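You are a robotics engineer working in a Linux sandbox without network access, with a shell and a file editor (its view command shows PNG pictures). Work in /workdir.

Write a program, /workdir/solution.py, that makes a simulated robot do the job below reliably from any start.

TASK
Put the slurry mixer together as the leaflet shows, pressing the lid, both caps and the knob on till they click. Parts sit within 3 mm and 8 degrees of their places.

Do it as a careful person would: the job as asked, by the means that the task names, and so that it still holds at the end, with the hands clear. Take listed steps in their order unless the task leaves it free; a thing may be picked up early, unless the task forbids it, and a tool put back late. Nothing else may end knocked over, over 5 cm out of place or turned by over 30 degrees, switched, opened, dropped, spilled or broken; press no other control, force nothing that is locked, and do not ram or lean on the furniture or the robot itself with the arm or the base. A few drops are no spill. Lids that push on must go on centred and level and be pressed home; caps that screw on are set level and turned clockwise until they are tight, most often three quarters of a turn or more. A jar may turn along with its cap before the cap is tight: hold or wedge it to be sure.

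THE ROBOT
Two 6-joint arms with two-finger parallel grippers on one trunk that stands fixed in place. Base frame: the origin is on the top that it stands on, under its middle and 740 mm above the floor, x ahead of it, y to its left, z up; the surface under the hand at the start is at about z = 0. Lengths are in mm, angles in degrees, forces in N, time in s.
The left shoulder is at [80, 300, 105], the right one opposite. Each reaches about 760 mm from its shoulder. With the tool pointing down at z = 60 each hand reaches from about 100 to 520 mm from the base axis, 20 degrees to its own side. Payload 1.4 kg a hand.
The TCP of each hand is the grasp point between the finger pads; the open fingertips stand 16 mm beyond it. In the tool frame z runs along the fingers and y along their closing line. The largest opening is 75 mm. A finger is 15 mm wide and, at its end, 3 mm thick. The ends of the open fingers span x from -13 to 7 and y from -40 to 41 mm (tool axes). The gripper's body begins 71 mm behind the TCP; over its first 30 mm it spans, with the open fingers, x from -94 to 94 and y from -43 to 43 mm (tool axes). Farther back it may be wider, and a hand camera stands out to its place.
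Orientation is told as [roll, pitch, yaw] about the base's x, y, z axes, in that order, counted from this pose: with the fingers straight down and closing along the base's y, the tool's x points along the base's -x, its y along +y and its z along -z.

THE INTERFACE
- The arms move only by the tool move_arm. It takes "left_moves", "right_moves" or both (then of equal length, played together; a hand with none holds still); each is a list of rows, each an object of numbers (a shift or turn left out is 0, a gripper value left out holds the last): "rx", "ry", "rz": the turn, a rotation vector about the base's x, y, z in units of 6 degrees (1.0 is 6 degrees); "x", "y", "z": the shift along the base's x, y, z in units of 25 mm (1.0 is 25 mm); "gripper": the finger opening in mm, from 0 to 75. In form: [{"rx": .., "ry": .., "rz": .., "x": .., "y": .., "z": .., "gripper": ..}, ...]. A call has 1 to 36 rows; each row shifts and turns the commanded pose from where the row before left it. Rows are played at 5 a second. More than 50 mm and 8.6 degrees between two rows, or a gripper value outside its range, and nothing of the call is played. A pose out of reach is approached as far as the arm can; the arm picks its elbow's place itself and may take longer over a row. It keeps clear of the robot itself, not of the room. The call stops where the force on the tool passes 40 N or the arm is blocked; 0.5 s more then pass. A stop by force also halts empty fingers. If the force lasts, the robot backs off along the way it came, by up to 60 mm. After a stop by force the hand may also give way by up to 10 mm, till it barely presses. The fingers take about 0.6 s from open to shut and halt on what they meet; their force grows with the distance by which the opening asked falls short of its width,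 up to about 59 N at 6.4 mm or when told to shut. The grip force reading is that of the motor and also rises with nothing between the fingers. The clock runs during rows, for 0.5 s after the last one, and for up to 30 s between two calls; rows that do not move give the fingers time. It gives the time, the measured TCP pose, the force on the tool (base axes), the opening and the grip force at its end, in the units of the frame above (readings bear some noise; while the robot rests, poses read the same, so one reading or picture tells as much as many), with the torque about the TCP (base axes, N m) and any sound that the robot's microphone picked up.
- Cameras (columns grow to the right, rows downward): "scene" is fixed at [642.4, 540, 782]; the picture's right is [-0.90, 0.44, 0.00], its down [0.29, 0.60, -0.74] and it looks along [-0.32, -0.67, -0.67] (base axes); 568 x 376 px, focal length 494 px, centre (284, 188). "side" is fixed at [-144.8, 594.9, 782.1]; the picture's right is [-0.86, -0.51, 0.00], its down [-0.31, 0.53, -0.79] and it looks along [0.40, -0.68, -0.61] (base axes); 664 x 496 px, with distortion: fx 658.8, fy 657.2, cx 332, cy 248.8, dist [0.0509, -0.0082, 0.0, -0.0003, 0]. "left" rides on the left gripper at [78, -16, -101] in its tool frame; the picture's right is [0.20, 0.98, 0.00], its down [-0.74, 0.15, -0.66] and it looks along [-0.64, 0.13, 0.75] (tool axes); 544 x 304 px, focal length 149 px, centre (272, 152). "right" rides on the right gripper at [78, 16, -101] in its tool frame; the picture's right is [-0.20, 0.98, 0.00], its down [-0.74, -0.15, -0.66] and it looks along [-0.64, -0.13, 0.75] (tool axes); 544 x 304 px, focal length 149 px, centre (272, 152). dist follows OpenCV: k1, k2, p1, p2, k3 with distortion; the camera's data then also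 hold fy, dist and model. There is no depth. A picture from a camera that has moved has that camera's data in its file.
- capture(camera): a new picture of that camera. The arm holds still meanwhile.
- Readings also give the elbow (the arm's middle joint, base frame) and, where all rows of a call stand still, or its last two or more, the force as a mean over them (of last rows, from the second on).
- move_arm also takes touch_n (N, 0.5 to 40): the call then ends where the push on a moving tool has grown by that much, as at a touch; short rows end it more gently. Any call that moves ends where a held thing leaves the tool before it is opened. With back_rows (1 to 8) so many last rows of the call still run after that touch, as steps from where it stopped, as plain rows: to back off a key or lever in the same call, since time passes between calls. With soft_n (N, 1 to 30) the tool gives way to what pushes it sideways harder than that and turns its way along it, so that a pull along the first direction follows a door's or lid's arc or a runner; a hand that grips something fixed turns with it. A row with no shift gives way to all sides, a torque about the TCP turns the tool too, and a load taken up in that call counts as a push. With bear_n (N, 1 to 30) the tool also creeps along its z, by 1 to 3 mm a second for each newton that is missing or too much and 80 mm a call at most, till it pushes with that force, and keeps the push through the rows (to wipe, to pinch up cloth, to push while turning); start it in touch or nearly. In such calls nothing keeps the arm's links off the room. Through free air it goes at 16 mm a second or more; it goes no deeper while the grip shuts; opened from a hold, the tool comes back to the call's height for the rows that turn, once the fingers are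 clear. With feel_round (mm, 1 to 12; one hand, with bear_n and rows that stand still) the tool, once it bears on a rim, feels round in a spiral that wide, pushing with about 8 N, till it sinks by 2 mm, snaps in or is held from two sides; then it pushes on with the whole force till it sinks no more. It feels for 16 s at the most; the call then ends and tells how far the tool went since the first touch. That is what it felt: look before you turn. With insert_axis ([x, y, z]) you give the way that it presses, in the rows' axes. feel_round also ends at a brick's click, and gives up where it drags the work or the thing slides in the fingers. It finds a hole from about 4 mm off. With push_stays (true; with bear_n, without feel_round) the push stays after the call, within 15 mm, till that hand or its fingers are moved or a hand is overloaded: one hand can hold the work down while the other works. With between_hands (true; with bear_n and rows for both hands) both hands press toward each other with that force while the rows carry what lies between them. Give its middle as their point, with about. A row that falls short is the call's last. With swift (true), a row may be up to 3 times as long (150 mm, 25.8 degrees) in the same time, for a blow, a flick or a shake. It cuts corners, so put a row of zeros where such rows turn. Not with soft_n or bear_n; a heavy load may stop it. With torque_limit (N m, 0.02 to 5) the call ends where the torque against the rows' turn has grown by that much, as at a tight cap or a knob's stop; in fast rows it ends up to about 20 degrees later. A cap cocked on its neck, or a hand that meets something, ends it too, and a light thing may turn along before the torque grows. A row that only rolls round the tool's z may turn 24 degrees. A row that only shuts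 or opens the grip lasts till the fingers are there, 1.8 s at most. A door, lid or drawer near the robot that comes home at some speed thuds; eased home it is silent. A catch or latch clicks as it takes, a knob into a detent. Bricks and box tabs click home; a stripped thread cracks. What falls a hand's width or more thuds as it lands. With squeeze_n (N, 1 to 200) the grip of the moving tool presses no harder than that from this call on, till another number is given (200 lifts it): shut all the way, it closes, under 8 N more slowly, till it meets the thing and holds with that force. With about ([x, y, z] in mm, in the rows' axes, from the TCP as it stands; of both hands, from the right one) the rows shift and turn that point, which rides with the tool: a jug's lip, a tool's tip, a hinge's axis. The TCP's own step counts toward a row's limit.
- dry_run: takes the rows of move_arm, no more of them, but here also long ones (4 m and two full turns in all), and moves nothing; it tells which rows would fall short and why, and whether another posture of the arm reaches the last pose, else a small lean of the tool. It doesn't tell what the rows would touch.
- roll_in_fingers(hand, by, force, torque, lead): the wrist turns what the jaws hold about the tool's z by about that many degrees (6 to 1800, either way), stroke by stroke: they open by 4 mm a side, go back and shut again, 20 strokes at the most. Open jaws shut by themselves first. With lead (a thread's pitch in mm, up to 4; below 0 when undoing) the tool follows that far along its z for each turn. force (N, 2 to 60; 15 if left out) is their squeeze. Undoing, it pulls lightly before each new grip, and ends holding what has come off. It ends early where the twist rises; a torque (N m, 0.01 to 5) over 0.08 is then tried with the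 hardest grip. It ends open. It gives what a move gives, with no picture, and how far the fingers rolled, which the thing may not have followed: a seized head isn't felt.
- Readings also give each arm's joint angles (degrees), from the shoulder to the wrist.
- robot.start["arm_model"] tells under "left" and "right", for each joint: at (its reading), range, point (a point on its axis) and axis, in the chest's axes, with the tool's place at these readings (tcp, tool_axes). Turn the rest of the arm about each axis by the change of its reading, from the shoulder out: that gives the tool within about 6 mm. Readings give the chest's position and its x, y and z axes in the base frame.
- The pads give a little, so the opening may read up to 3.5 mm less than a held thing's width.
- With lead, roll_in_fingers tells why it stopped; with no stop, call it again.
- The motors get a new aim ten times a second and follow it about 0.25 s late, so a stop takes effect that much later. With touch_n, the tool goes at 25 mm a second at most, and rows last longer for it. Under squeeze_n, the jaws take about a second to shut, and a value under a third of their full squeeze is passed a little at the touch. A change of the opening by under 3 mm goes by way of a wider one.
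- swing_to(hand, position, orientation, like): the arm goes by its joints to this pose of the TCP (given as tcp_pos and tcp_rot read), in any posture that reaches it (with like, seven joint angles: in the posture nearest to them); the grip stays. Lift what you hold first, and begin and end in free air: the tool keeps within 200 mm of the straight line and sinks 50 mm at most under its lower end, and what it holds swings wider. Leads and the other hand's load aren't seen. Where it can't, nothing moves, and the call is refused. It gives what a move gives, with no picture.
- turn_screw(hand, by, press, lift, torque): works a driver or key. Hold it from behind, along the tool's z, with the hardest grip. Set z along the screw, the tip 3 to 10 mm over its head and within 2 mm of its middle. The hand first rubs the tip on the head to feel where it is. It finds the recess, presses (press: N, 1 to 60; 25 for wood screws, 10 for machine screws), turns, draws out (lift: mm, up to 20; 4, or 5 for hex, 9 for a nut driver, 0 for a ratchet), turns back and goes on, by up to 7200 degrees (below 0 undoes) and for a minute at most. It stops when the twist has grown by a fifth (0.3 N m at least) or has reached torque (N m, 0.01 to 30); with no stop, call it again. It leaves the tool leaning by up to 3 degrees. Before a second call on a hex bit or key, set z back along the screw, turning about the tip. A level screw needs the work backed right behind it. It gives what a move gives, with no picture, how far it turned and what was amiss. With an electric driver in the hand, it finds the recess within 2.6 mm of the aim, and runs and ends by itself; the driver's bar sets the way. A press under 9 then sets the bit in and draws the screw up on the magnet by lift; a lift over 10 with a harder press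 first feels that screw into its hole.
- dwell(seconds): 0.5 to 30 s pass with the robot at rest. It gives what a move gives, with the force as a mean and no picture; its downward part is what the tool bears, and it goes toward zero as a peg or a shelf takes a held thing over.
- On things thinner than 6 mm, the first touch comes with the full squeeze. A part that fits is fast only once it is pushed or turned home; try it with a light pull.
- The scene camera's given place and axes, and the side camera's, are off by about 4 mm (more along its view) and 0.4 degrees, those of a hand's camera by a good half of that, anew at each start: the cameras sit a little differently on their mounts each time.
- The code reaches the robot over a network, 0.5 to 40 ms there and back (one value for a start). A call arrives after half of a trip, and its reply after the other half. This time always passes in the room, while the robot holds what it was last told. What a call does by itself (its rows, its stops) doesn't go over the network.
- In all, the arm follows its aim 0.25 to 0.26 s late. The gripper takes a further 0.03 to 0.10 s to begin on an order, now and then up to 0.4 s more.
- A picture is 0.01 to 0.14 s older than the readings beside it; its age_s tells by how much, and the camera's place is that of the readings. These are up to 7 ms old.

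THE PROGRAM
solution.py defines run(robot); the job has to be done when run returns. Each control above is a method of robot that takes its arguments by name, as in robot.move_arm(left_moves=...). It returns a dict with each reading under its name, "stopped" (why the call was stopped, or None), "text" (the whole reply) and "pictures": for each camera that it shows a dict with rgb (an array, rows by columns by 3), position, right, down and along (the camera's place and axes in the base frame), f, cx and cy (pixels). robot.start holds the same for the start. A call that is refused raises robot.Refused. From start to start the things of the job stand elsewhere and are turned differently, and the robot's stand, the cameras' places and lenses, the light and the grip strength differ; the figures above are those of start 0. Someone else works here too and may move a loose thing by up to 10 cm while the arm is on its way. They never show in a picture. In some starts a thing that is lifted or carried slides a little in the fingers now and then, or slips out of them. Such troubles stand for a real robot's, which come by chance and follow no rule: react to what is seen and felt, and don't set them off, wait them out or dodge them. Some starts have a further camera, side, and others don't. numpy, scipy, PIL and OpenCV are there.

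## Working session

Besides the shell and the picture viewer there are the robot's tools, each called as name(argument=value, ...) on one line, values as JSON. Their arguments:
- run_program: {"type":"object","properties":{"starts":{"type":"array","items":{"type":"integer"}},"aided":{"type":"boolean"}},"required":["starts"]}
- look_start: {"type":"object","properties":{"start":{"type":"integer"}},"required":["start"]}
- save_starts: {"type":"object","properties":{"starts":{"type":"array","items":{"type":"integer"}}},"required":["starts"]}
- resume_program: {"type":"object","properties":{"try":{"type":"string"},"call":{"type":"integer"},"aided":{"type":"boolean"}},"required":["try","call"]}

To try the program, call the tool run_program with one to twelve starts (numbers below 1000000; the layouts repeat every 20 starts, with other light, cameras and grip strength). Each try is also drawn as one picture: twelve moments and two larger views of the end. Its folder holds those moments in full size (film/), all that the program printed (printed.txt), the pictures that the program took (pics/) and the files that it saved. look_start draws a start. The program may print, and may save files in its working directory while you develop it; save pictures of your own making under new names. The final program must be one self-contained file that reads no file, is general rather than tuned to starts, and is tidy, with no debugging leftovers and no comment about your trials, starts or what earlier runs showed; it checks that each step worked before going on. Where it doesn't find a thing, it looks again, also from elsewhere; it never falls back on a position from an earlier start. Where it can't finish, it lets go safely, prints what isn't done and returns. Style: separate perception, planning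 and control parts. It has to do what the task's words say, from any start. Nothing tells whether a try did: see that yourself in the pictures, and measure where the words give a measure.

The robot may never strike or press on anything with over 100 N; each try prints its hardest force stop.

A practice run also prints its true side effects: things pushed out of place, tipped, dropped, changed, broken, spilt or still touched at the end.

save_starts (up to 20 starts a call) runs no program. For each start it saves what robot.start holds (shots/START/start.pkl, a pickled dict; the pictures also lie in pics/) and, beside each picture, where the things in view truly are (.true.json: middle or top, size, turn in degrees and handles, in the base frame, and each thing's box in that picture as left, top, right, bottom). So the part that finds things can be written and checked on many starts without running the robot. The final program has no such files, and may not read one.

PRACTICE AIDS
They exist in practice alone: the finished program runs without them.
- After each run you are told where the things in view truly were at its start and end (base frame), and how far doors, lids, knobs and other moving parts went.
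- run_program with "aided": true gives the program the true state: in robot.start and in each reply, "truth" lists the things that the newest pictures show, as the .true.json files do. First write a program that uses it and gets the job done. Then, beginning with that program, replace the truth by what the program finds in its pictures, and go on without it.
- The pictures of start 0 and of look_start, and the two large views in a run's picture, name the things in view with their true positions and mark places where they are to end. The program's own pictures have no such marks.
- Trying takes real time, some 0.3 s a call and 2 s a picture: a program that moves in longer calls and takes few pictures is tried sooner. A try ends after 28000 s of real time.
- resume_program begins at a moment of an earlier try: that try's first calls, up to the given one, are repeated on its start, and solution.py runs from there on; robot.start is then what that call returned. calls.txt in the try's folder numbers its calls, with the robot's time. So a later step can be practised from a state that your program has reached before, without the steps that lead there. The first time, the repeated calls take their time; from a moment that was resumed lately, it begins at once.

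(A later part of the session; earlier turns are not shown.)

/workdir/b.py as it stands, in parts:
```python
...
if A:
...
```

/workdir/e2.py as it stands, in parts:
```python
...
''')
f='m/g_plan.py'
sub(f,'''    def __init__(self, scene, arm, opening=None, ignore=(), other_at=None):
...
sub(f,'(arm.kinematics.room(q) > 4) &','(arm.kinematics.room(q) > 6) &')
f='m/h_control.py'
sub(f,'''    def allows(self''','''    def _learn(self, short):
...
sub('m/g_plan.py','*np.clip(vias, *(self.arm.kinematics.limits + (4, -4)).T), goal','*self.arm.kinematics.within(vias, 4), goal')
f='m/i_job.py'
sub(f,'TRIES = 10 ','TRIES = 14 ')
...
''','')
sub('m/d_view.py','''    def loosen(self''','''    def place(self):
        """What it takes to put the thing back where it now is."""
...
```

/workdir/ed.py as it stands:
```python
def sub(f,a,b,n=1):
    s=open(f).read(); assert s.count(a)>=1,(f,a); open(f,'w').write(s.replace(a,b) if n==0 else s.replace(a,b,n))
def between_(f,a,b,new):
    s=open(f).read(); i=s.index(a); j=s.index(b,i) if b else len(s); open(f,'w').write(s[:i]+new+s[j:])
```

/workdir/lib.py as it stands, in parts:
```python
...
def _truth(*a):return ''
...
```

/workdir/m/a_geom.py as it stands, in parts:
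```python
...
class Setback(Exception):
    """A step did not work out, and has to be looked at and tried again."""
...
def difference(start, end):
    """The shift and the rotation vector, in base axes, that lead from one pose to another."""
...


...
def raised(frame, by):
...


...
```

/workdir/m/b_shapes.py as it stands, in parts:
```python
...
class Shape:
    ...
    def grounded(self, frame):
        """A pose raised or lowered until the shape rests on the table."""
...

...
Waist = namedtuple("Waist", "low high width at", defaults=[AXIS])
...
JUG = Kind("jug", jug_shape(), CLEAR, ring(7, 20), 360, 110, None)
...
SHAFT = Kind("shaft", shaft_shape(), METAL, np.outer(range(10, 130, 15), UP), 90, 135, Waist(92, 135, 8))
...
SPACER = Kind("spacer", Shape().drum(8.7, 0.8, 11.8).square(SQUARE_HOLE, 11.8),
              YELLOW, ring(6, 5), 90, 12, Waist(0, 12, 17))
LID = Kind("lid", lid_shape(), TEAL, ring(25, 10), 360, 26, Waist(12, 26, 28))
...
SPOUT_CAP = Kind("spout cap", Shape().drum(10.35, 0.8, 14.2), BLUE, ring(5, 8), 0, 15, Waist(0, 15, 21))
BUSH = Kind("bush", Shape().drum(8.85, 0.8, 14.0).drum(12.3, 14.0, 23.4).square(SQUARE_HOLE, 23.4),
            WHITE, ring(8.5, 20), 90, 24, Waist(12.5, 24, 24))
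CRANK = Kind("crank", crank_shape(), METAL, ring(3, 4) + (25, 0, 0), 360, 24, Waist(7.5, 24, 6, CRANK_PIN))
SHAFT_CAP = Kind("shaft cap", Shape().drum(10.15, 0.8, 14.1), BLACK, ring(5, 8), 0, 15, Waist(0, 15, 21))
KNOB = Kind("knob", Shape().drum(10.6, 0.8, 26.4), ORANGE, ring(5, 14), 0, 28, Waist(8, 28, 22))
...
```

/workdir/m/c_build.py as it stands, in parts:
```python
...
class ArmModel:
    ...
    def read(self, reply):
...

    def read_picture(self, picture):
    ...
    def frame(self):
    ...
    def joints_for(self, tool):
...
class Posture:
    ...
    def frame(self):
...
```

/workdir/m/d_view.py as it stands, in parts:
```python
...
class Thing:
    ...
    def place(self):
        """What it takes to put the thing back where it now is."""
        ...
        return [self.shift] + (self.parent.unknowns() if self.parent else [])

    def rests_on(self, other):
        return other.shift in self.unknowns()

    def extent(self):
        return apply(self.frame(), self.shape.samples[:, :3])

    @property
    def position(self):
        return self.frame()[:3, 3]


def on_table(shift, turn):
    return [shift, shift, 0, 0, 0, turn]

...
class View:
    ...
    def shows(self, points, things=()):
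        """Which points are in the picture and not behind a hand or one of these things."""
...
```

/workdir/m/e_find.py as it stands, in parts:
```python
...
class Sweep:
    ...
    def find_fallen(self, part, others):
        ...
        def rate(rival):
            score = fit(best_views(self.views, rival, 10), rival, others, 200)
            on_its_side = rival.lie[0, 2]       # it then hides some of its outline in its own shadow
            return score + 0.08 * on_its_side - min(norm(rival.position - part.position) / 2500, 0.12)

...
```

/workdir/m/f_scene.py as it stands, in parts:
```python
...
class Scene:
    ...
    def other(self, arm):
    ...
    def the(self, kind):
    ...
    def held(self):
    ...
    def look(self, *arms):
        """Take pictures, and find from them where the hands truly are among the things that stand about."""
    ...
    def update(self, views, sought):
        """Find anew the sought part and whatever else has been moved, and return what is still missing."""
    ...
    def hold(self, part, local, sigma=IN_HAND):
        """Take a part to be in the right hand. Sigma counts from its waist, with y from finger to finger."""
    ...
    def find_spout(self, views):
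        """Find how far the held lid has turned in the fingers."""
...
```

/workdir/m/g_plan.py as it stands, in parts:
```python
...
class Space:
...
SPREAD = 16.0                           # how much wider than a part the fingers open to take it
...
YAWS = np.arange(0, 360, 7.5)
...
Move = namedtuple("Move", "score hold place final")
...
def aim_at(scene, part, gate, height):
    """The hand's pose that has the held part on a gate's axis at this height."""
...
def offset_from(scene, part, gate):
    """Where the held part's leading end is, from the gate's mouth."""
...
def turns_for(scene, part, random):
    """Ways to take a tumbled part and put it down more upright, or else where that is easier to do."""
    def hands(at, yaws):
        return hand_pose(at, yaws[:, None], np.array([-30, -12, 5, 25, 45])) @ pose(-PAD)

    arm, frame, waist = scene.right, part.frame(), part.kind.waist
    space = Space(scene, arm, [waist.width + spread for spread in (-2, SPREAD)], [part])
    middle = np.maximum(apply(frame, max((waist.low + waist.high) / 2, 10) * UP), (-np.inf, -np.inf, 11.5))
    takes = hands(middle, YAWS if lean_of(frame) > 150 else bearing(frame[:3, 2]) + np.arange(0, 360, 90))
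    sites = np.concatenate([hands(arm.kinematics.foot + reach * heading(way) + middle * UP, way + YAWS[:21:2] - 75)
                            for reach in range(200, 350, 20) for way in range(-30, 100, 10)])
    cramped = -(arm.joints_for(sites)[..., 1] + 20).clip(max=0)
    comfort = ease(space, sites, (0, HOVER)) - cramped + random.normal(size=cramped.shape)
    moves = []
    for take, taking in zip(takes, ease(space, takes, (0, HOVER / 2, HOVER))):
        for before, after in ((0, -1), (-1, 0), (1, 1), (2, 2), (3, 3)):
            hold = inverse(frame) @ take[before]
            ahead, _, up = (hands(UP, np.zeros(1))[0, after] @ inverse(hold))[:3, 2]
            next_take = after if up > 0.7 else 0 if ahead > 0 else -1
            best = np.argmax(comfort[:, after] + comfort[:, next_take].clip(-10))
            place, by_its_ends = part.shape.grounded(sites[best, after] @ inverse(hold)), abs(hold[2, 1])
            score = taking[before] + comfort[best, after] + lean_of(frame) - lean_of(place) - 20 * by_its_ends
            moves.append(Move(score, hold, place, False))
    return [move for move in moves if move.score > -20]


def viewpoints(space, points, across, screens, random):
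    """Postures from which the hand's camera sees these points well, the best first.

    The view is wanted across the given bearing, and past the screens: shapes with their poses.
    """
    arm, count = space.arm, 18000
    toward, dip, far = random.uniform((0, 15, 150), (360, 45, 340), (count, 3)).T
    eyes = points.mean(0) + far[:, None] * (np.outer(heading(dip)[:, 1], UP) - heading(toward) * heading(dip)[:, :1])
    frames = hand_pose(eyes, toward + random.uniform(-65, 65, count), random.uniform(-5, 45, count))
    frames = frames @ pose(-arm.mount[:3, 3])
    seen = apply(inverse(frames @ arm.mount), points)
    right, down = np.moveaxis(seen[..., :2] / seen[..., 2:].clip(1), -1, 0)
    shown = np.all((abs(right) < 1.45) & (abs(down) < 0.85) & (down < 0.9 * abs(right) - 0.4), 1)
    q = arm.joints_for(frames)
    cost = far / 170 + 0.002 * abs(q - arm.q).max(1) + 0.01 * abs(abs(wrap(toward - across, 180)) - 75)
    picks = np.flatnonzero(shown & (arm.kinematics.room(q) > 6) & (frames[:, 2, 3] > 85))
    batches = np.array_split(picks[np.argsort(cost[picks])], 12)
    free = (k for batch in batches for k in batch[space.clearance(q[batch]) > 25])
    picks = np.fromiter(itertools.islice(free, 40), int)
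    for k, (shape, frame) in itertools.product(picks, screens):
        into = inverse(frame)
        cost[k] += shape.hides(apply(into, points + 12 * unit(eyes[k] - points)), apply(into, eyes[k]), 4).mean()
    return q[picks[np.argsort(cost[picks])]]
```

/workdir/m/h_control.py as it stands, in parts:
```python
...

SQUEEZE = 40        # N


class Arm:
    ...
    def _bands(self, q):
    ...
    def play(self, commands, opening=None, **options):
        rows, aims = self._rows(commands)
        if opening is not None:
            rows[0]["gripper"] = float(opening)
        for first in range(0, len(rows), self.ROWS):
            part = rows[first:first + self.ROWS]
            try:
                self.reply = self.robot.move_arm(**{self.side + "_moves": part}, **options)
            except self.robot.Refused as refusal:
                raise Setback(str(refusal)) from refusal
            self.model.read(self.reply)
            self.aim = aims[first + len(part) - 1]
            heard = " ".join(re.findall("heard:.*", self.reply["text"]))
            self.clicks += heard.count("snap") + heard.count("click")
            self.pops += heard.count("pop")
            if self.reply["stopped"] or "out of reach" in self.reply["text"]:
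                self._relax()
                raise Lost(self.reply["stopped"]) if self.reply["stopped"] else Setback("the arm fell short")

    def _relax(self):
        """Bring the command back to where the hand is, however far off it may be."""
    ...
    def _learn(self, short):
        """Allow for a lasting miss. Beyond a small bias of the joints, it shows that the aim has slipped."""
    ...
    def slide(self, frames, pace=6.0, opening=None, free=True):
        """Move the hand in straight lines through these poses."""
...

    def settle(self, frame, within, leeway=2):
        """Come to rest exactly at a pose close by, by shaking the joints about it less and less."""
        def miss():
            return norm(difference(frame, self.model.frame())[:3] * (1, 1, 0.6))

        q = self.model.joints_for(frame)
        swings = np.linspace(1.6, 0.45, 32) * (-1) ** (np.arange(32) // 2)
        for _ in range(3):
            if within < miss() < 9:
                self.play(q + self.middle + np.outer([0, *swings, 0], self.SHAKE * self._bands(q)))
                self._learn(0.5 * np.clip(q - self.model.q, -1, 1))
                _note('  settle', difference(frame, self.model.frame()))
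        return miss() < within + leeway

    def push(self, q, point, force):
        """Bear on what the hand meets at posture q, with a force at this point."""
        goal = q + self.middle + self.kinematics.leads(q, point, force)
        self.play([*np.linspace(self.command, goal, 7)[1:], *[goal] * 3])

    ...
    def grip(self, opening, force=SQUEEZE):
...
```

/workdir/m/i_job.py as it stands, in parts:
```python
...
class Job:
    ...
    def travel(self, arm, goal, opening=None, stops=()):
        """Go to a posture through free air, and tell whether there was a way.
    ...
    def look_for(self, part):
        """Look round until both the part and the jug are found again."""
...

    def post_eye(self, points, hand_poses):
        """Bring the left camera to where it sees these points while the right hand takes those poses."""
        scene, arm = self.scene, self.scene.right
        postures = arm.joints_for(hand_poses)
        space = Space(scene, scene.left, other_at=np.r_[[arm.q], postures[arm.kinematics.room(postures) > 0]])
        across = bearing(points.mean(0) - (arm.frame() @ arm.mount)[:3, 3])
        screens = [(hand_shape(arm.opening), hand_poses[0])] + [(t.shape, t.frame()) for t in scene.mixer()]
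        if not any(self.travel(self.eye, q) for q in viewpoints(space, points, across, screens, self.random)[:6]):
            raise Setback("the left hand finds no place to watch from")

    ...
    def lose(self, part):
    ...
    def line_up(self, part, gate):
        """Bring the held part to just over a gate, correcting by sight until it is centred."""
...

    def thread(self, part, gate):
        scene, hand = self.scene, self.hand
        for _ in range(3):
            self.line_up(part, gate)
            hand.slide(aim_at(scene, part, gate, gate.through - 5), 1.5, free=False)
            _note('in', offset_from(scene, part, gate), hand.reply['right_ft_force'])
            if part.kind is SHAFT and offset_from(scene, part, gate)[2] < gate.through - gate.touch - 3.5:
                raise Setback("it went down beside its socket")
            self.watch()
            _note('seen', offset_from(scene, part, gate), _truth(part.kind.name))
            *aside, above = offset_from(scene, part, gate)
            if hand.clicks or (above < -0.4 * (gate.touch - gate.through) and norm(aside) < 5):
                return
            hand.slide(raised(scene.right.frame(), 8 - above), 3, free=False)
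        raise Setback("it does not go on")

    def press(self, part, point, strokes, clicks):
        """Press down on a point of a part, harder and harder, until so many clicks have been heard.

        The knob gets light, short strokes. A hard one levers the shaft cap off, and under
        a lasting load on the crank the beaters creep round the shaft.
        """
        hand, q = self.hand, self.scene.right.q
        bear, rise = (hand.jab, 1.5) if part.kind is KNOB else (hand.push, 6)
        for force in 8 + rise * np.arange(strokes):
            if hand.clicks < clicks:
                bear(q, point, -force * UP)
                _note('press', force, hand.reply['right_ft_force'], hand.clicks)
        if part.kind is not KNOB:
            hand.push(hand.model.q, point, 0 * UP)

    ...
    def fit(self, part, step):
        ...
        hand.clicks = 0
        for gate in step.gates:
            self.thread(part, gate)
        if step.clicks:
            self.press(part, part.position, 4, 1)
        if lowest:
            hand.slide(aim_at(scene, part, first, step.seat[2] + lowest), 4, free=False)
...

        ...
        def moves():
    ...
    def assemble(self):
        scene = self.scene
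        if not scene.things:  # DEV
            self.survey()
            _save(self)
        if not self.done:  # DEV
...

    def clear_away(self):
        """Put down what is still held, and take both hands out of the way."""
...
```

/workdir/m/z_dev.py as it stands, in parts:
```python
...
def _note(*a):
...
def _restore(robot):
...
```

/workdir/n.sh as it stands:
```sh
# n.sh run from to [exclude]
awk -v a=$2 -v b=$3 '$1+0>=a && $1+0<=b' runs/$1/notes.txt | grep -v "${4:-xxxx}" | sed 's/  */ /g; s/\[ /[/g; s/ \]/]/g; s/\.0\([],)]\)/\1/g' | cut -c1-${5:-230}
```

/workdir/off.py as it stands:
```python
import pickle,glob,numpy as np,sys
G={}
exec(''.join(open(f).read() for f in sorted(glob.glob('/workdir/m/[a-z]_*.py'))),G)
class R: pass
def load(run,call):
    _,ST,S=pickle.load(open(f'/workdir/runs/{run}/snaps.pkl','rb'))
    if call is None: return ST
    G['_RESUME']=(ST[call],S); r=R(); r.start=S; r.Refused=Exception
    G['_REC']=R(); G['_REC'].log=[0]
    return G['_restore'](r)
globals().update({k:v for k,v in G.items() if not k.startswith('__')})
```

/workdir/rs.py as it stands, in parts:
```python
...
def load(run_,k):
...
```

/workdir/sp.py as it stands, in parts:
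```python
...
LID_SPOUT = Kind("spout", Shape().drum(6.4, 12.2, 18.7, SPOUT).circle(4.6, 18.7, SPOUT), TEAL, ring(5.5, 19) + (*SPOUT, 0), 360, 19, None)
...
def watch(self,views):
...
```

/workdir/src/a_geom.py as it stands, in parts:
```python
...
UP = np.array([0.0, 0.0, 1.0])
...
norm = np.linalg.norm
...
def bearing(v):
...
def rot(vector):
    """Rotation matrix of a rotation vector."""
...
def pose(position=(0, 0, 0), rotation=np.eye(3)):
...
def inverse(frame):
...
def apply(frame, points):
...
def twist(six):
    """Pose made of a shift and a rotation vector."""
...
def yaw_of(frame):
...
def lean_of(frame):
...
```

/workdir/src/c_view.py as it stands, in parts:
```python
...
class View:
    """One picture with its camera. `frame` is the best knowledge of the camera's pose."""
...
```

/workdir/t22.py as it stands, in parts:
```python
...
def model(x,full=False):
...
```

```bash
cd /workdir && sed -i "s/^G\['_RESUME'\]=.*/S=0/" sp.py && (printf '048_start348\n048_start358\n048_start356\n048_start340\n' | OMP_NUM_THREADS=1 timeout 560 xargs -P2 -I{} sh -c 'python3 sp.py {} 2>&1 | head -16 > /tmp/sq_{}.txt' &) 
cat > e21.py <<'E'
from ed import *
# lid: look at the spout
sub('m/g_plan.py','''def viewpoints(space, points, across, screens, random):
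    """Postures from which the hand's camera sees these points well, the best first.

    The view is wanted across the given bearing, and past the screens: shapes with their poses.
    """
    arm, count = space.arm, 18000
    toward, dip, far = random.uniform((0, 15, 150), (360, 45, 340), (count, 3)).T
''','''def viewpoints(space, points, across, least_dip, screens, random):
    """Postures from which the hand's camera sees these points well, the best first.

    The view is wanted across the given bearing, and past the screens: shapes with their poses.
    """
    arm, count = space.arm, 18000
    toward, dip, far = random.uniform((0, least_dip, 150), (360, least_dip + 30, 340), (count, 3)).T
''')
sub('m/i_job.py','''    def post_eye(self, points, hand_poses):''','''    def post_eye(self, points, hand_poses, across=None, least_dip=15):''')
sub('m/i_job.py','''        across = bearing(points.mean(0) - (arm.frame() @ arm.mount)[:3, 3])
''','''        if across is None:
            across = bearing(points.mean(0) - (arm.frame() @ arm.mount)[:3, 3])
''')
sub('m/i_job.py','''        if not any(self.travel(self.eye, q) for q in viewpoints(space, points, across, screens, self.random)[:6]):
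''','''        posts = viewpoints(space, points, across, least_dip, screens, self.random)
        if not any(self.travel(self.eye, q) for q in posts[:6]):
''')
between_('m/i_job.py','''    def thread(self, part, gate):''','''    def press(self, part''','''    def check_spout(self, lid, gate):
        """The lid may have turned in the fingers. If they hide its spout, look at that from higher up."""
        scene, spout = self.scene, apply(lid.frame(), LID_SPOUT.core)
        views = scene.look(scene.right)
        if views[0].shows(spout, scene.things).mean() < 0.8:
            with suppress(Setback):
                hand_poses = np.array([scene.right.frame(), aim_at(scene, lid, gate, gate.through)])
                self.post_eye(spout, hand_poses, yaw_of(lid.frame()), 32)
            views = self.watch()
        scene.find_spout(views)

    def thread(self, part, gate):
        """Take the held part through a gate. If it catches, wiggle it, and then aim against the miss that is seen."""
        scene, hand, aim = self.scene, self.hand, gate
        entered = -0.4 * (gate.touch - gate.through)
        for _ in range(3):
            self.line_up(part, aim)
            hand.slide(aim_at(scene, part, aim, gate.through - 5), 1.5, free=False)
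            _note('in', offset_from(scene, part, gate), hand.reply['right_ft_force'])
            if part.kind is BUSH and offset_from(scene, part, gate)[2] > entered:
                hand.shake(scene.right.joints_for(aim_at(scene, part, aim, gate.touch - 7)))
                _note('shaken', offset_from(scene, part, gate), hand.reply['right_ft_force'])
                hand.slide(aim_at(scene, part, aim, gate.through - 5), 1.5, free=False)
            if part.kind is SHAFT and offset_from(scene, part, gate)[2] < gate.through - gate.touch - 3.5:
                raise Setback("it went down beside its socket")
            self.watch()
            _note('seen', offset_from(scene, part, gate), _truth(part.kind.name))
            *aside, above = offset_from(scene, part, gate)
            if hand.clicks or (above < entered and norm(aside) < 5):
                return
            hand.slide(raised(scene.right.frame(), 8 - above), 3, free=False)
            aim = gate._replace(at=aim.at - 0.7 * np.array(aside) / max(norm(aside), 1))
        raise Setback("it does not go on")

''')
sub('m/i_job.py','''        for gate in step.gates:
            self.thread(part, gate)
''','''        for gate in step.gates:
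            if part.kind is LID and gate.host is JUG:
                self.check_spout(part, gate)
            self.thread(part, gate)
''')
between_('m/h_control.py','''    def settle(self, frame''','''    def push(self''','''    def shake(self, q):
        """Shake the joints about a posture less and less, so that their friction holds none of them off it."""
        swings = np.linspace(1.6, 0.45, 32) * (-1) ** (np.arange(32) // 2)
        self.play(q + self.middle + np.outer([0, *swings, 0], self.SHAKE * self._bands(q)))

    def settle(self, frame, within, leeway=2):
        """Come to rest exactly at a pose close by, and tell whether that worked."""
        def miss():
            return norm(difference(frame, self.model.frame())[:3] * (1, 1, 0.6))

        q = self.model.joints_for(frame)
        for _ in range(3):
            if within < miss() < 9:
                self.shake(q)
                self._learn(0.5 * np.clip(q - self.model.q, -1, 1))
                _note('  settle', difference(frame, self.model.frame()))
        return miss() < within + leeway

''')
E
python3 e21.py; grep -n 'waist\|TUMBLES\|tipped' m/*.py
```

```text
m/b_shapes.py:180:Kind = make_dataclass("Kind", "name shape paint core period height waist".split(), eq=False)
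m/b_shapes.py:202:TUMBLES = {SPACER: [90], BUSH: [75, 90, 180], SPOUT_CAP: [90], SHAFT_CAP: [90], KNOB: [90]}
m/e_find.py:111:        lies = [np.eye(4)] + [kind.shape.grounded(tipped(kind, lean)) for lean in TUMBLES[kind]]
m/e_find.py:120:            best.lie = best.lie @ tipped(kind, 180 * (top > bottom))
m/e_find.py:124:def tipped(kind, lean):
m/e_find.py:125:    """A part's pose when it is tipped about its middle."""
m/f_scene.py:106:                thing.fallen = thing.kind in TUMBLES
m/f_scene.py:141:        """Take a part to be in the right hand. Sigma counts from its waist, with y from finger to finger."""
m/f_scene.py:143:        pivot = upright((*part.kind.waist.at, pad[2]), bearing(beside - pad) - 90)
m/f_scene.py:156:        was, waist = part.local(), part.kind.waist
m/f_scene.py:157:        slack = [2, 0, 0.4 * (waist.high - waist.low), 0, 3 if part.kind is SHAFT else 8, 5 * (part.kind is CRANK)]
m/g_plan.py:137:    lowest = max(LOWEST_GRIP - step.kind.waist.low - 2.5 - seat, 0)
m/g_plan.py:184:    frames = hand_pose((*kind.waist.at, 0), yaws, tilts) @ pose(-PAD)
m/g_plan.py:187:    frames = raised(frames, kind.waist.low + spare - tips)
m/g_plan.py:190:        balls = hand_balls(kind.waist.width + spread, lens)
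m/g_plan.py:215:    gaps = gaps - norm(part.shape.samples[:, :2] - part.kind.waist.at, axis=1).max()
m/g_plan.py:222:    space = Space(scene, scene.right, [part.kind.waist.width + SPREAD], [part])
m/g_plan.py:236:    openings = [part.kind.waist.width + spread for spread in (-2, SPREAD)]
m/g_plan.py:238:    astride = step.gates[0].host is SHAFT and part.kind.waist.at == AXIS     # the shaft passes between the fingers
m/g_plan.py:252:        places = upright(spot, YAWS) @ inverse(pose((*part.kind.waist.at, 0)))
m/g_plan.py:268:    arm, frame, waist = scene.right, part.frame(), part.kind.waist
m/g_plan.py:269:    space = Space(scene, arm, [waist.width + spread for spread in (-2, SPREAD)], [part])
m/g_plan.py:270:    middle = np.maximum(apply(frame, max((waist.low + waist.high) / 2, 10) * UP), (-np.inf, -np.inf, 11.5))
m/i_job.py:138:                if self.travel(self.hand, way[0], part.kind.waist.width + SPREAD, way):
m/i_job.py:145:        widths = [part.kind.waist.width, part.kind.height] if part.fallen else [part.kind.waist.width]
m/i_job.py:151:        width, lifts = part.kind.waist.width, np.array([HOVER, 30, 15, 0])
m/i_job.py:172:        middle = apply(local, (*part.kind.waist.at, part.kind.waist.low + 6))
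m/i_job.py:185:        part.put(*self.home).fallen = part.kind in TUMBLES
m/i_job.py:210:        self.hand.grip(part.kind.waist.width + SPREAD)
m/i_job.py:284:            waist = pose((*part.kind.waist.at, 0))
m/i_job.py:285:            for hold in waist @ turned([0, 15, -15, 35, -35, 60, -60]) @ inverse(waist) @ self.holds[part]:
m/i_job.py:338:        scene, hand, opening = self.scene, self.hand, part.kind.waist.width + SPREAD
m/i_job.py:390:        self.hand.grip(part.kind.waist.width + 0.7 * SPREAD)
m/i_job.py:408:        scene, width = self.scene, part.kind.waist.width
```

```bash
cd /workdir && cat > e22.py <<'E'
from ed import *
sub('m/b_shapes.py','''TUMBLES = {SPACER: [90], BUSH: [75, 90, 180], SPOUT_CAP: [90], SHAFT_CAP: [90], KNOB: [90]}
''','''TUMBLES = {SPACER: [90], BUSH: [75, 90, 180], SPOUT_CAP: [90], CRANK: [90, 180, 270], SHAFT_CAP: [90], KNOB: [90]}
CRANK_ENDS = Waist(0, 7.5, 61, (19.8, 0.0))     # where a tumbled crank is held, to be rolled back onto its foot
''')
sub('m/d_view.py','''    @property
    def position(self):
''','''    @property
    def waist(self):
        return CRANK_ENDS if self.fallen and self.kind is CRANK else self.kind.waist

    @property
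    def position(self):
''')
sub('m/e_find.py','''            on_its_side = rival.lie[0, 2]       #''','''            on_its_side = abs(rival.lie[1, 2])      #''')
sub('m/e_find.py','''    """A part's pose when it is tipped about its middle."""
    return twist((0, 0, kind.height / 2, 0, lean, 0)) @ pose(-kind.height / 2 * UP)
''','''    """A part's pose when it is tipped about its middle. The crank then slopes from its hub to its far end."""
    slope = (kind is CRANK) * (5 if lean % 180 else -13)
    return pose(kind.height / 2 * UP, rot((0, slope, 0)) @ rot((lean, 0, 0))) @ pose(-kind.height / 2 * UP)
''')
for f in ('m/f_scene.py','m/g_plan.py','m/i_job.py'):
    sub(f,'part.kind.waist','part.waist',0)
sub('m/g_plan.py','''    middle = np.maximum(apply(frame, max((waist.low + waist.high) / 2, 10) * UP), (-np.inf, -np.inf, 11.5))
    takes = hands(middle, YAWS if lean_of(frame) > 150 else bearing(frame[:3, 2]) + np.arange(0, 360, 90))
''','''    along, lowest = (5, 9.5) if part.kind is CRANK else (max((waist.low + waist.high) / 2, 10), 11.5)
    middle = np.maximum(apply(frame, (*waist.at, along)), (-np.inf, -np.inf, lowest))
    takes = hands(middle, YAWS if lean_of(frame) > 175 else yaw_of(frame) + np.arange(0, 360, 90))
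''')
sub('m/g_plan.py','''            place, by_its_ends = part.shape.grounded(sites[best, after] @ inverse(hold)), abs(hold[2, 1])
            score = taking[before] + comfort[best, after] + lean_of(frame) - lean_of(place) - 20 * by_its_ends
''','''            place, by_its_faces = part.shape.grounded(sites[best, after] @ inverse(hold)), abs(hold[2, 1])
            score = taking[before] + comfort[best, after] + lean_of(frame) - lean_of(place) - 20 * by_its_faces
''')
sub('m/i_job.py','''widths = [part.waist.width, part.kind.height] if''','''widths = [part.waist.width, part.waist.high] if''')
sub('m/i_job.py','''        scene, width = self.scene, part.waist.width
        if part is not scene.held():
            self.hand.grip(np.clip(scene.right.opening, width, width + SPREAD) + 4)
''','''        scene = self.scene
        if part is not scene.held():
            self.hand.grip(np.clip(scene.right.opening, step.kind.waist.width, part.waist.width + SPREAD) + 4)
''')
sub('m/h_control.py','''rows[0]["gripper"] = float(opening)''','''rows[0]["gripper"] = float(min(opening, WIDEST))''')
sub('m/h_control.py','''SQUEEZE = 40        # N
''','''SQUEEZE = 40        # N
WIDEST = 75         # the fingers' largest opening
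''')
E
python3 e22.py && python3 b.py && cat /tmp/sq_*; python3 - <<'E'
import pickle
L=pickle.load(open('/workdir/runs/048_start354/log.pkl','rb'))
print([t for t in L[0][2]['truth'] if 'mixer crank'==t['name']])
for n in range(364,376): print(n,L[n][0],list(L[n][1])[:1])
E
```

```text
[{'name': 'mixer crank', 'centre': [248.0, -98.0, 12.0], 'size': [61.0, 21.0, 24.0], 'yaw': -115.0, 'tilt': 0, 'foot_top_z': [0.0, 24.0]}]
364 move_arm ['right_moves']
365 move_arm ['right_moves']
366 capture ['camera']
367 dry_run ['right_moves']
368 move_arm ['right_moves']
369 swing_to ['hand']
370 move_arm ['right_moves']
371 dry_run ['right_moves']
372 move_arm ['right_moves']
373 move_arm ['right_moves']
374 capture ['camera']
375 move_arm ['right_moves']
```

```bash
cd /workdir && cat > ck.py <<'E'
import pickle,time
from off import *
import off
L=pickle.load(open('runs/048_start354/log.pkl','rb'))
job=load('048_start354',355); s=job.scene
G['_truth']=lambda n:None
views=[]
for n in range(369,400):
    k,kw,o=L[n]
    if k=='move_arm': s.right.read(o); s.left.read(o)
    if k=='capture':
        arm=s.right if kw['camera']=='right' else s.left
        p=o['pictures'][kw['camera']]; arm.read_picture(p); views.append(View(arm,p,s.other(arm)))
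c=s.the(CRANK); c.fallen=True
t=time.process_time()
print(s.update(views,c), time.process_time()-t)
print('\n'.join(G['_NOTES']))
print(c.fallen, yaw_of(c.frame()), c.frame().round(2), apply(c.frame(),(19.8,0,12)))
for m in sorted(turns_for(s,c,job.random),key=lambda m:-m.score):
    print(round(m.score,1), round(lean_of(m.place)), m.place[:3,3].round(), s.right.joints_for(c.frame()@m.hold).round(), s.right.joints_for(m.place@m.hold).round())
E
OMP_NUM_THREADS=1 timeout 400 python3 ck.py; cat /tmp/sq_*
```

```text
[] 47.24111202300001
0 confirm knob 0.79 [ 0.14  0.05  0.    0.    0.   -0.  ]
0 confirm shaft stand 0.76 [-0.02  0.    0.   -0.   -0.   -0.  ]
0 confirm jug 0.57 [ 0.29  0.02 -0.   -0.    0.   -0.54]
0 confirm shaft cap 0.85 [ 0.51 -0.26  0.   -0.   -0.    0.  ]
0 refind crank 0.51 (array([237.53,  -6.08,  11.26]), 90) None
True 56.8941219011522 [[  0.54   0.05   0.84 237.53]
 [  0.83   0.07  -0.55  -6.08]
 [ -0.09   1.    -0.    11.26]
 [  0.     0.     0.     1.  ]] [258.36   3.89   9.53]
44.4 90 [ 234. -173.   11.] [ 64.  25.  97.  59. 114.  93.] [ 30. -18. 143.  44.  66. -72.]
30.8 90 [196. -55.  11.] [58. 27. 93. 53. 89. -3.] [ 60.  15. 111.  48.  89.  -4.]
29.6 90 [216. -20.  11.] [ 58.  10. 118.  24.  90.  -3.] [ 60.   6. 124.  23.  89.  -4.]
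29.0 90 [ 209. -176.   50.] [ 58.  -1. 142.  -7.  91.  -3.] [ 62.  17. 117.  70. 107. -38.]
17.9 90 [210.  -5.  11.] [ 70.  27.  97.  57. 101. -81.] [57. 34. 86. 70. 87.  8.]
048_start358
199 est 1.5 gauge [ 1.3  1.7 -7.2 -2.4  2.2  2.5] shown [0.0, 1.0] along [0.29, 0.85]
202 est 1.3 gauge [ 2.3  2.8 -4.7 13.   2.3  2.8] shown [0.0, 1.0] along [0.3, 0.85]
207 est 2.2 gauge [ 3.   3.4 -3.8 14.1  3.   3.4] shown [0.0, 1.0] along [0.29, 0.85]
210 est 1.8 gauge [ 1.7  2.9 -4.2  1.8  1.7  3. ] shown [0.0, 1.0] along [0.28, 0.85]
213 est 2.2 gauge [ 2.   4.2 -3.8  6.7  2.   3.4] shown [0.0, 1.0] along [0.28, 0.85]
217 est 2.0 gauge [ 1.7  3.7 -4.   7.3  1.7  3. ] shown [0.0, 1.0] along [0.28, 0.85]
220 est 2.5 gauge [ 3.4  4.4 -3.5  5.3  3.4  3.5] shown [0.0, 1.0] along [0.28, 0.85]
```

```bash
cd /workdir && python3 - <<'E'
from ed import *
sub('m/g_plan.py','''            moves.append(Move(score, hold, place, False))
    return [move for move in moves if move.score > -20]''','''            if score > -20 and not (part.kind is CRANK and abs(place[2, 0]) > 0.4):
                moves.append(Move(score, hold, place, False))
    return moves''')
E
cat > x_ck.py <<'E'
def run(robot):
    st=robot.start; job=_restore(robot); s=job.scene
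    job.hand.reply=st; s.right.read(st); job.hand._relax()
    c=s.the(CRANK); job.home=c.place(); job.lose(c)
    try:
        job.look_for(c); job.assemble(); print('done')
    except (Setback,Stuck) as e: print('stopped',e)
    job.clear_away()
E
python3 b.py runs/048_start354 355 x_ck.py; cat /tmp/sq_*
```

```text
048_start348
216 est 6.1 gauge [-0.3 -2.1 -0.1 -2.1 -2.5 13.9] shown [1.0, 0.25] along [0.91, 0.34]
219 est 7.7 gauge [  0.3  -2.5   0.4  -2.3 -13.2  21.8] shown [1.0, 0.25] along [0.9, 0.34]
223 est 7.7 gauge [ 0.5 -0.2  0.7  0.1 -1.  34. ] shown [1.0, 0.25] along [0.9, 0.35]
226 est 7.0 gauge [-0.6 -0.5  0.2 -0.5 -4.4 16.4] shown [1.0, 0.25] along [0.89, 0.35]
229 est 7.6 gauge [  0.1   1.8   0.6   1.4 -13.3  19.3] shown [1.0, 0.25] along [0.86, 0.35]
235 est 7.8 gauge [ 2.4  2.   2.4  2.7 22.1 20.6] shown [1.0, 0.25] along [0.85, 0.36]
238 est 7.9 gauge [ 2.3  2.2  1.1  2.3 21.6 19.4] shown [1.0, 0.25] along [0.85, 0.35]
048_start358
199 est 1.5 gauge [ 1.3  1.7 -7.2 -2.4  2.2  2.5] shown [0.0, 1.0] along [0.29, 0.85]
202 est 1.3 gauge [ 2.3  2.8 -4.7 13.   2.3  2.8] shown [0.0, 1.0] along [0.3, 0.85]
207 est 2.2 gauge [ 3.   3.4 -3.8 14.1  3.   3.4] shown [0.0, 1.0] along [0.29, 0.85]
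210 est 1.8 gauge [ 1.7  2.9 -4.2  1.8  1.7  3. ] shown [0.0, 1.0] along [0.28, 0.85]
213 est 2.2 gauge [ 2.   4.2 -3.8  6.7  2.   3.4] shown [0.0, 1.0] along [0.28, 0.85]
217 est 2.0 gauge [ 1.7  3.7 -4.   7.3  1.7  3. ] shown [0.0, 1.0] along [0.28, 0.85]
220 est 2.5 gauge [ 3.4  4.4 -3.5  5.3  3.4  3.5] shown [0.0, 1.0] along [0.28, 0.85]
```

resume_program(try="048_start354", call=369, aided=true)

```text
start 354: the program ran to its end; ended at 1530 s after 273 calls; force stops 0; side effects: none; picture: runs/049_start354/film.png
truly, at the start (base frame, mm): mixer jug middle [349.0, -117.0, 55.0], turned -83.0 degrees; square shaft middle [472.0, -33.0, 81.0], turned -89.0 degrees; wire beater middle [214.0, 29.0, 15.0], turned -112.0 degrees; beater spacer middle [432.0, -104.0, 6.0], turned 60.0 degrees; wire beater middle [369.0, 32.0, 15.0], turned 117.0 degrees; shaft bush middle [221.0, -308.0, 12.0], turned 128.0 degrees; mixer crank middle [248.0, -98.0, 12.0], turned -115.0 degrees; mixer lid middle [434.0, -269.0, 13.0], turned 82.0 degrees; shaft cap middle [181.0, -63.0, 8.0], turned 81.0 degrees; crank knob middle [443.0, -155.0, 14.0], turned 21.0 degrees; spout cap middle [146.0, -119.0, 8.0], turned -89.0 degrees; broccoli crown middle [386.0, 279.0, 29.0], turned -146.0 degrees; broccoli crown middle [386.0, 207.0, 29.0], turned -99.0 degrees; pineapple chunk middle [312.0, 279.0, 18.0], turned -177.0 degrees; pineapple chunk middle [313.0, 206.0, 18.0], turned -130.0 degrees; vegetable board middle [314.0, 207.0, 5.0], turned -90.0 degrees
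truly, at the end (base frame, mm): mixer jug middle [349.0, -116.0, 55.0], turned -83.0 degrees; square shaft middle [347.0, -97.0, 83.0], turned -82.0 degrees; wire beater middle [348.0, -97.0, 86.0], turned -175.0 degrees; beater spacer middle [348.0, -97.0, 65.0], turned 95.0 degrees; wire beater middle [348.0, -97.0, 44.0], turned -175.0 degrees; shaft bush middle [347.0, -97.0, 126.0], turned -171.0 degrees; mixer crank middle [351.0, -117.0, 150.0], turned -82.0 degrees; mixer lid middle [347.0, -97.0, 115.0], turned -84.0 degrees; shaft cap middle [348.0, -98.0, 158.0], turned 49.0 degrees; crank knob middle [354.0, -139.0, 159.0], turned 2.0 degrees; spout cap middle [313.0, -100.0, 123.0], turned -103.0 degrees; pineapple chunk middle [312.0, 279.0, 18.0], turned -177.0 degrees; broccoli crown middle [386.0, 279.0, 29.0], turned -146.0 degrees; mushroom cap middle [242.0, 279.0, 21.0], turned 121.0 degrees; pineapple chunk middle [313.0, 206.0, 18.0], turned -130.0 degrees; broccoli crown middle [386.0, 207.0, 29.0], turned -99.0 degrees
done
```

```bash
cd /workdir; sh n.sh 049_start354 0 190 'settle\|drift\|jugmatch\|watch\|checkjug\|confirm [kjs]' 200 | head -70; cat /tmp/sq_*35[6]* /tmp/sq_*340*
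```

```text
30 refind crank 0.50 (array([236.84, -6.12, 11.26]), 90) [([263, 2, 9], 57, 90, [-4, 22])]
30 SAVE 7 cpu 46
30 grasp crank 44.30 False tilt 25 [64. 23. 99. 59. 114. 94.] [40. -9. 136. 48. 114. 80.]
35 confirm crank 0.54 [-0.02 -0.23 -0. -0. 0. 0.49]
36 down [-0.99 0.76 1.13 0.26 0.09 0.26]
37 confirm crank 0.57 [-0.03 -0.38 0. 0. -0. 0.84]
38 down [-0. -1.16 -1.29 -0.36 0.2 -0.3]
39 grip 59.80
41 hold 0.39 0.43 [-0.63 0.08 0.98 -1.92 -0.46 0.34] [-0.37 -0. 0.46 -0.09 -10.06 -0.45] 59.80
45 hold 0.69 0.68 [0.14 -0.09 -0.13 1.43 -2.31 0.11] [0.52 -0.04 -0.4 1.58 -4.74 0.13] 59.80
78 refind crank 0.57 (array([231.67, -198.93, 11.26]), 90) [([259, -195, 9], 44, 90, [-4, 22])]
78 grasp crank 124.89 False tilt -30 [4. 16. 123. 60. 67. 42.] [66. -10. 149. -4. 104. 12.]
83 confirm crank 0.51 [0.16 0.03 -0. -0. 0. -0.26]
84 down [0.53 -0.35 -0.12 -0.06 -0.42 0.12]
85 confirm crank 0.58 [-0.17 -0.11 -0. -0. 0. 0.12]
86 down [-0.53 -0.01 -0.15 0. -0.07 0.07]
87 grip 59.80
89 hold 0.63 0.63 [0.18 -0.11 0.64 1.88 2.81 0.92] [0.63 0.29 0.02 3.93 3.31 2.47] 59.80
93 hold 0.65 0.68 [-0.23 0.34 0.11 -0.42 -1.06 -0.82] [1.92 1. -2.57 2.4 -5. 2.03] 59.80
127 refind crank 0.68 (array([233.51, -35.57, -0.]), 0) [([224, -23, 12], 137, 0, [0, 24])]
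127 grasp crank 25.61 True tilt -20 [52. 35. 87. 72. 76. 36.] [46. 3. 97. 73. 109. -109.]
132 confirm crank 0.71 [-0.87 -0.15 -0. -0. 0. -0.14]
133 down [0.91 0.94 0.66 0.14 -0.15 0.12]
134 confirm crank 0.67 [0.51 0.66 -0. 0. 0. -1.37]
135 down [-0.07 1.01 -0.95 0.32 0.08 -0.3]
136 grip 4.90
138 hold 0.51 0.51 [-0.21 -0.36 0.76 -1.36 -0.55 0.47] [-1.33 -0.97 1.59 -1.2 -2.46 0.82] 4.90
142 hold 0.58 0.59 [-0.81 0.13 0.44 -1. -0.33 0.] [-1.41 -0.22 1.14 -0.77 -0.52 0.51] 4.90
146 hold 0.55 0.55 [0.6 0.31 0.14 1.25 1.7 0.47] [0.64 0.32 0.17 1.3 1.91 0.42] 4.90
149 lined [0.9 0.95 7.58] miss [0.49 0.23 -0.94 0.17 0.26 0.09]
154 lined [-0.39 -0.72 2.22] miss [0.04 -0.38 -0.84 -0.08 0.11 0.12]
155 in [0.66 1.38 -21.21] [0.8, 0.1, 2.5]
157 seen [0.46 0.07 -20.75] [([352, -115, 150], -80, 2, [138, 163])]
161 sits crank 0.43 [0.43 0.36 0.23 0.19 0.18 0.19 0.21 0.22] 0.22
167 amiss -3.22 est c3.3 s2 b2 3 | true c3 s3 b1 3 sp2 bu1
167 placed crank [([352, -117, 149], -80, 6, [134, 165])] [([349, -116, 55], -83, 0, [0, 110])]
169 SAVE 8 cpu 144
169 grasp shaft cap 48.62 True tilt 25 [64. -13. 141. 25. 91. -0.] [36. 2. 92. 59. 91. -0.]
175 down [0.81 0.95 0.91 0.2 -0.3 0.03]
177 down [0.53 -0.11 0.21 0.03 -0.25 0.08]
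178 grip 19.60
180 hold 0.82 0.81 [-0.15 0.26 -1.31 0.56 1.05 -0.27] [0.45 0.43 -2.06 0.79 2.61 -0.41] 19.60
183 hold 0.74 0.77 [-0.33 0.25 -1.02 -0.08 0.09 0.04] [-0.16 0.25 -1.18 0.41 1.66 -0.22] 19.60
187 hold 0.55 0.54 [-1.04 -0.27 2.44 1.04 0.61 -0.49] [-1.12 -0.19 2.51 0.88 0.31 -0.41] 19.60
190 lined [1.15 -0.26 8.66] miss [0.88 -0.1 0.59 0.06 0.06 -0.19]
048_start356
214 est -0.1 gauge [-0.7 -0.5 -6.1  5.9 -0.7 -0.5] shown [0.0, 1.0] along [0.9, 0.68]
217 est -0.4 gauge [-1.3 -0.8 -6.4  5.6 -1.3 -0.8] shown [0.0, 1.0] along [0.9, 0.69]
220 est -0.9 gauge [-1.2 -1.2 -6.   5.1 -1.2 -1.2] shown [0.0, 1.0] along [0.89, 0.69]
223 est -0.9 gauge [-1.6 -1.3 -1.8 -1.1 -1.3 -1.2] shown [0.25, 1.0] along [0.87, 0.69]
226 est -1.9 gauge [-2.5 -2.2 -2.5 -0.3 -2.1 -2. ] shown [0.5, 1.0] along [0.83, 0.7]
232 est -2.2 gauge [-2.2 -2.3 -2.2 -2.3 -2.4 -2.4] shown [0.62, 1.0] along [0.83, 0.69]
235 est -1.9 gauge [-2.1 -1.2 -0.5 -0.8 -1.8 -1.6] shown [0.5, 1.0] along [0.82, 0.69]
048_start340
217 est -0.3 gauge [-0.2  0.2 -6.3  5.7 -0.2  0.2] shown [0.0, 1.0] along [0.96, 0.52]
220 est -0.6 gauge [-1.  -0.2 -6.6  5.4 -1.  -0.2] shown [0.0, 1.0] along [0.97, 0.51]
223 est -1.2 gauge [-1.6 -0.5 -7.2  4.8 -1.6 -0.5] shown [0.0, 1.0] along [0.97, 0.51]
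226 est -1.1 gauge [-1.2 -0.5  3.7  2.1 -1.2 -0.7] shown [0.25, 1.0] along [0.95, 0.52]
229 est -1.1 gauge [-0.9 -0.4 -0.4  3.8 -1.  -0.6] shown [0.62, 1.0] along [0.94, 0.51]
235 est -1.1 gauge [-1.1 -0.4  1.7  1.5 -1.  -0.6] shown [0.75, 1.0] along [0.92, 0.51]
238 est -1.0 gauge [-0.8 -0.4  1.  -0.5 -0.9 -0.5] shown [0.88, 1.0] along [0.92, 0.51]
```

```bash
cd /workdir && python3 - <<'E'
from ed import *
sub('m/g_plan.py','across, least_dip, screens','across, screens')
sub('m/g_plan.py','(0, least_dip, 150), (360, least_dip + 30, 340)','(0, 15, 150), (360, 45, 340)')
sub('m/i_job.py',', across=None, least_dip=15','')
sub('m/i_job.py','''        if across is None:
            across =''','''        across =''')
sub('m/i_job.py','''        posts = viewpoints(space, points, across, least_dip, screens, self.random)
        if not any(self.travel(self.eye, q) for q in posts[:6]):
''','''        if not any(self.travel(self.eye, q) for q in viewpoints(space, points, across, screens, self.random)[:6]):
''')
between_('m/i_job.py','    def check_spout','    def thread','''    def check_spout(self, lid, gate):
        """The lid may have turned in the fingers, and that shows only in its spout."""
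        scene, spout = self.scene, apply(lid.frame(), LID_SPOUT.core)
        for attempt in range(3):
            if attempt:
                self.post_eye(spout, np.array([scene.right.frame(), aim_at(scene, lid, gate, gate.through)]))
            views = [view for view in self.watch() if view.shows(spout, scene.things).mean() > 0.7]
            if views:
                scene.find_spout(views)
                return

''')
E
python3 b.py; cp -r m bak/m14
```

```text
(no output)
```

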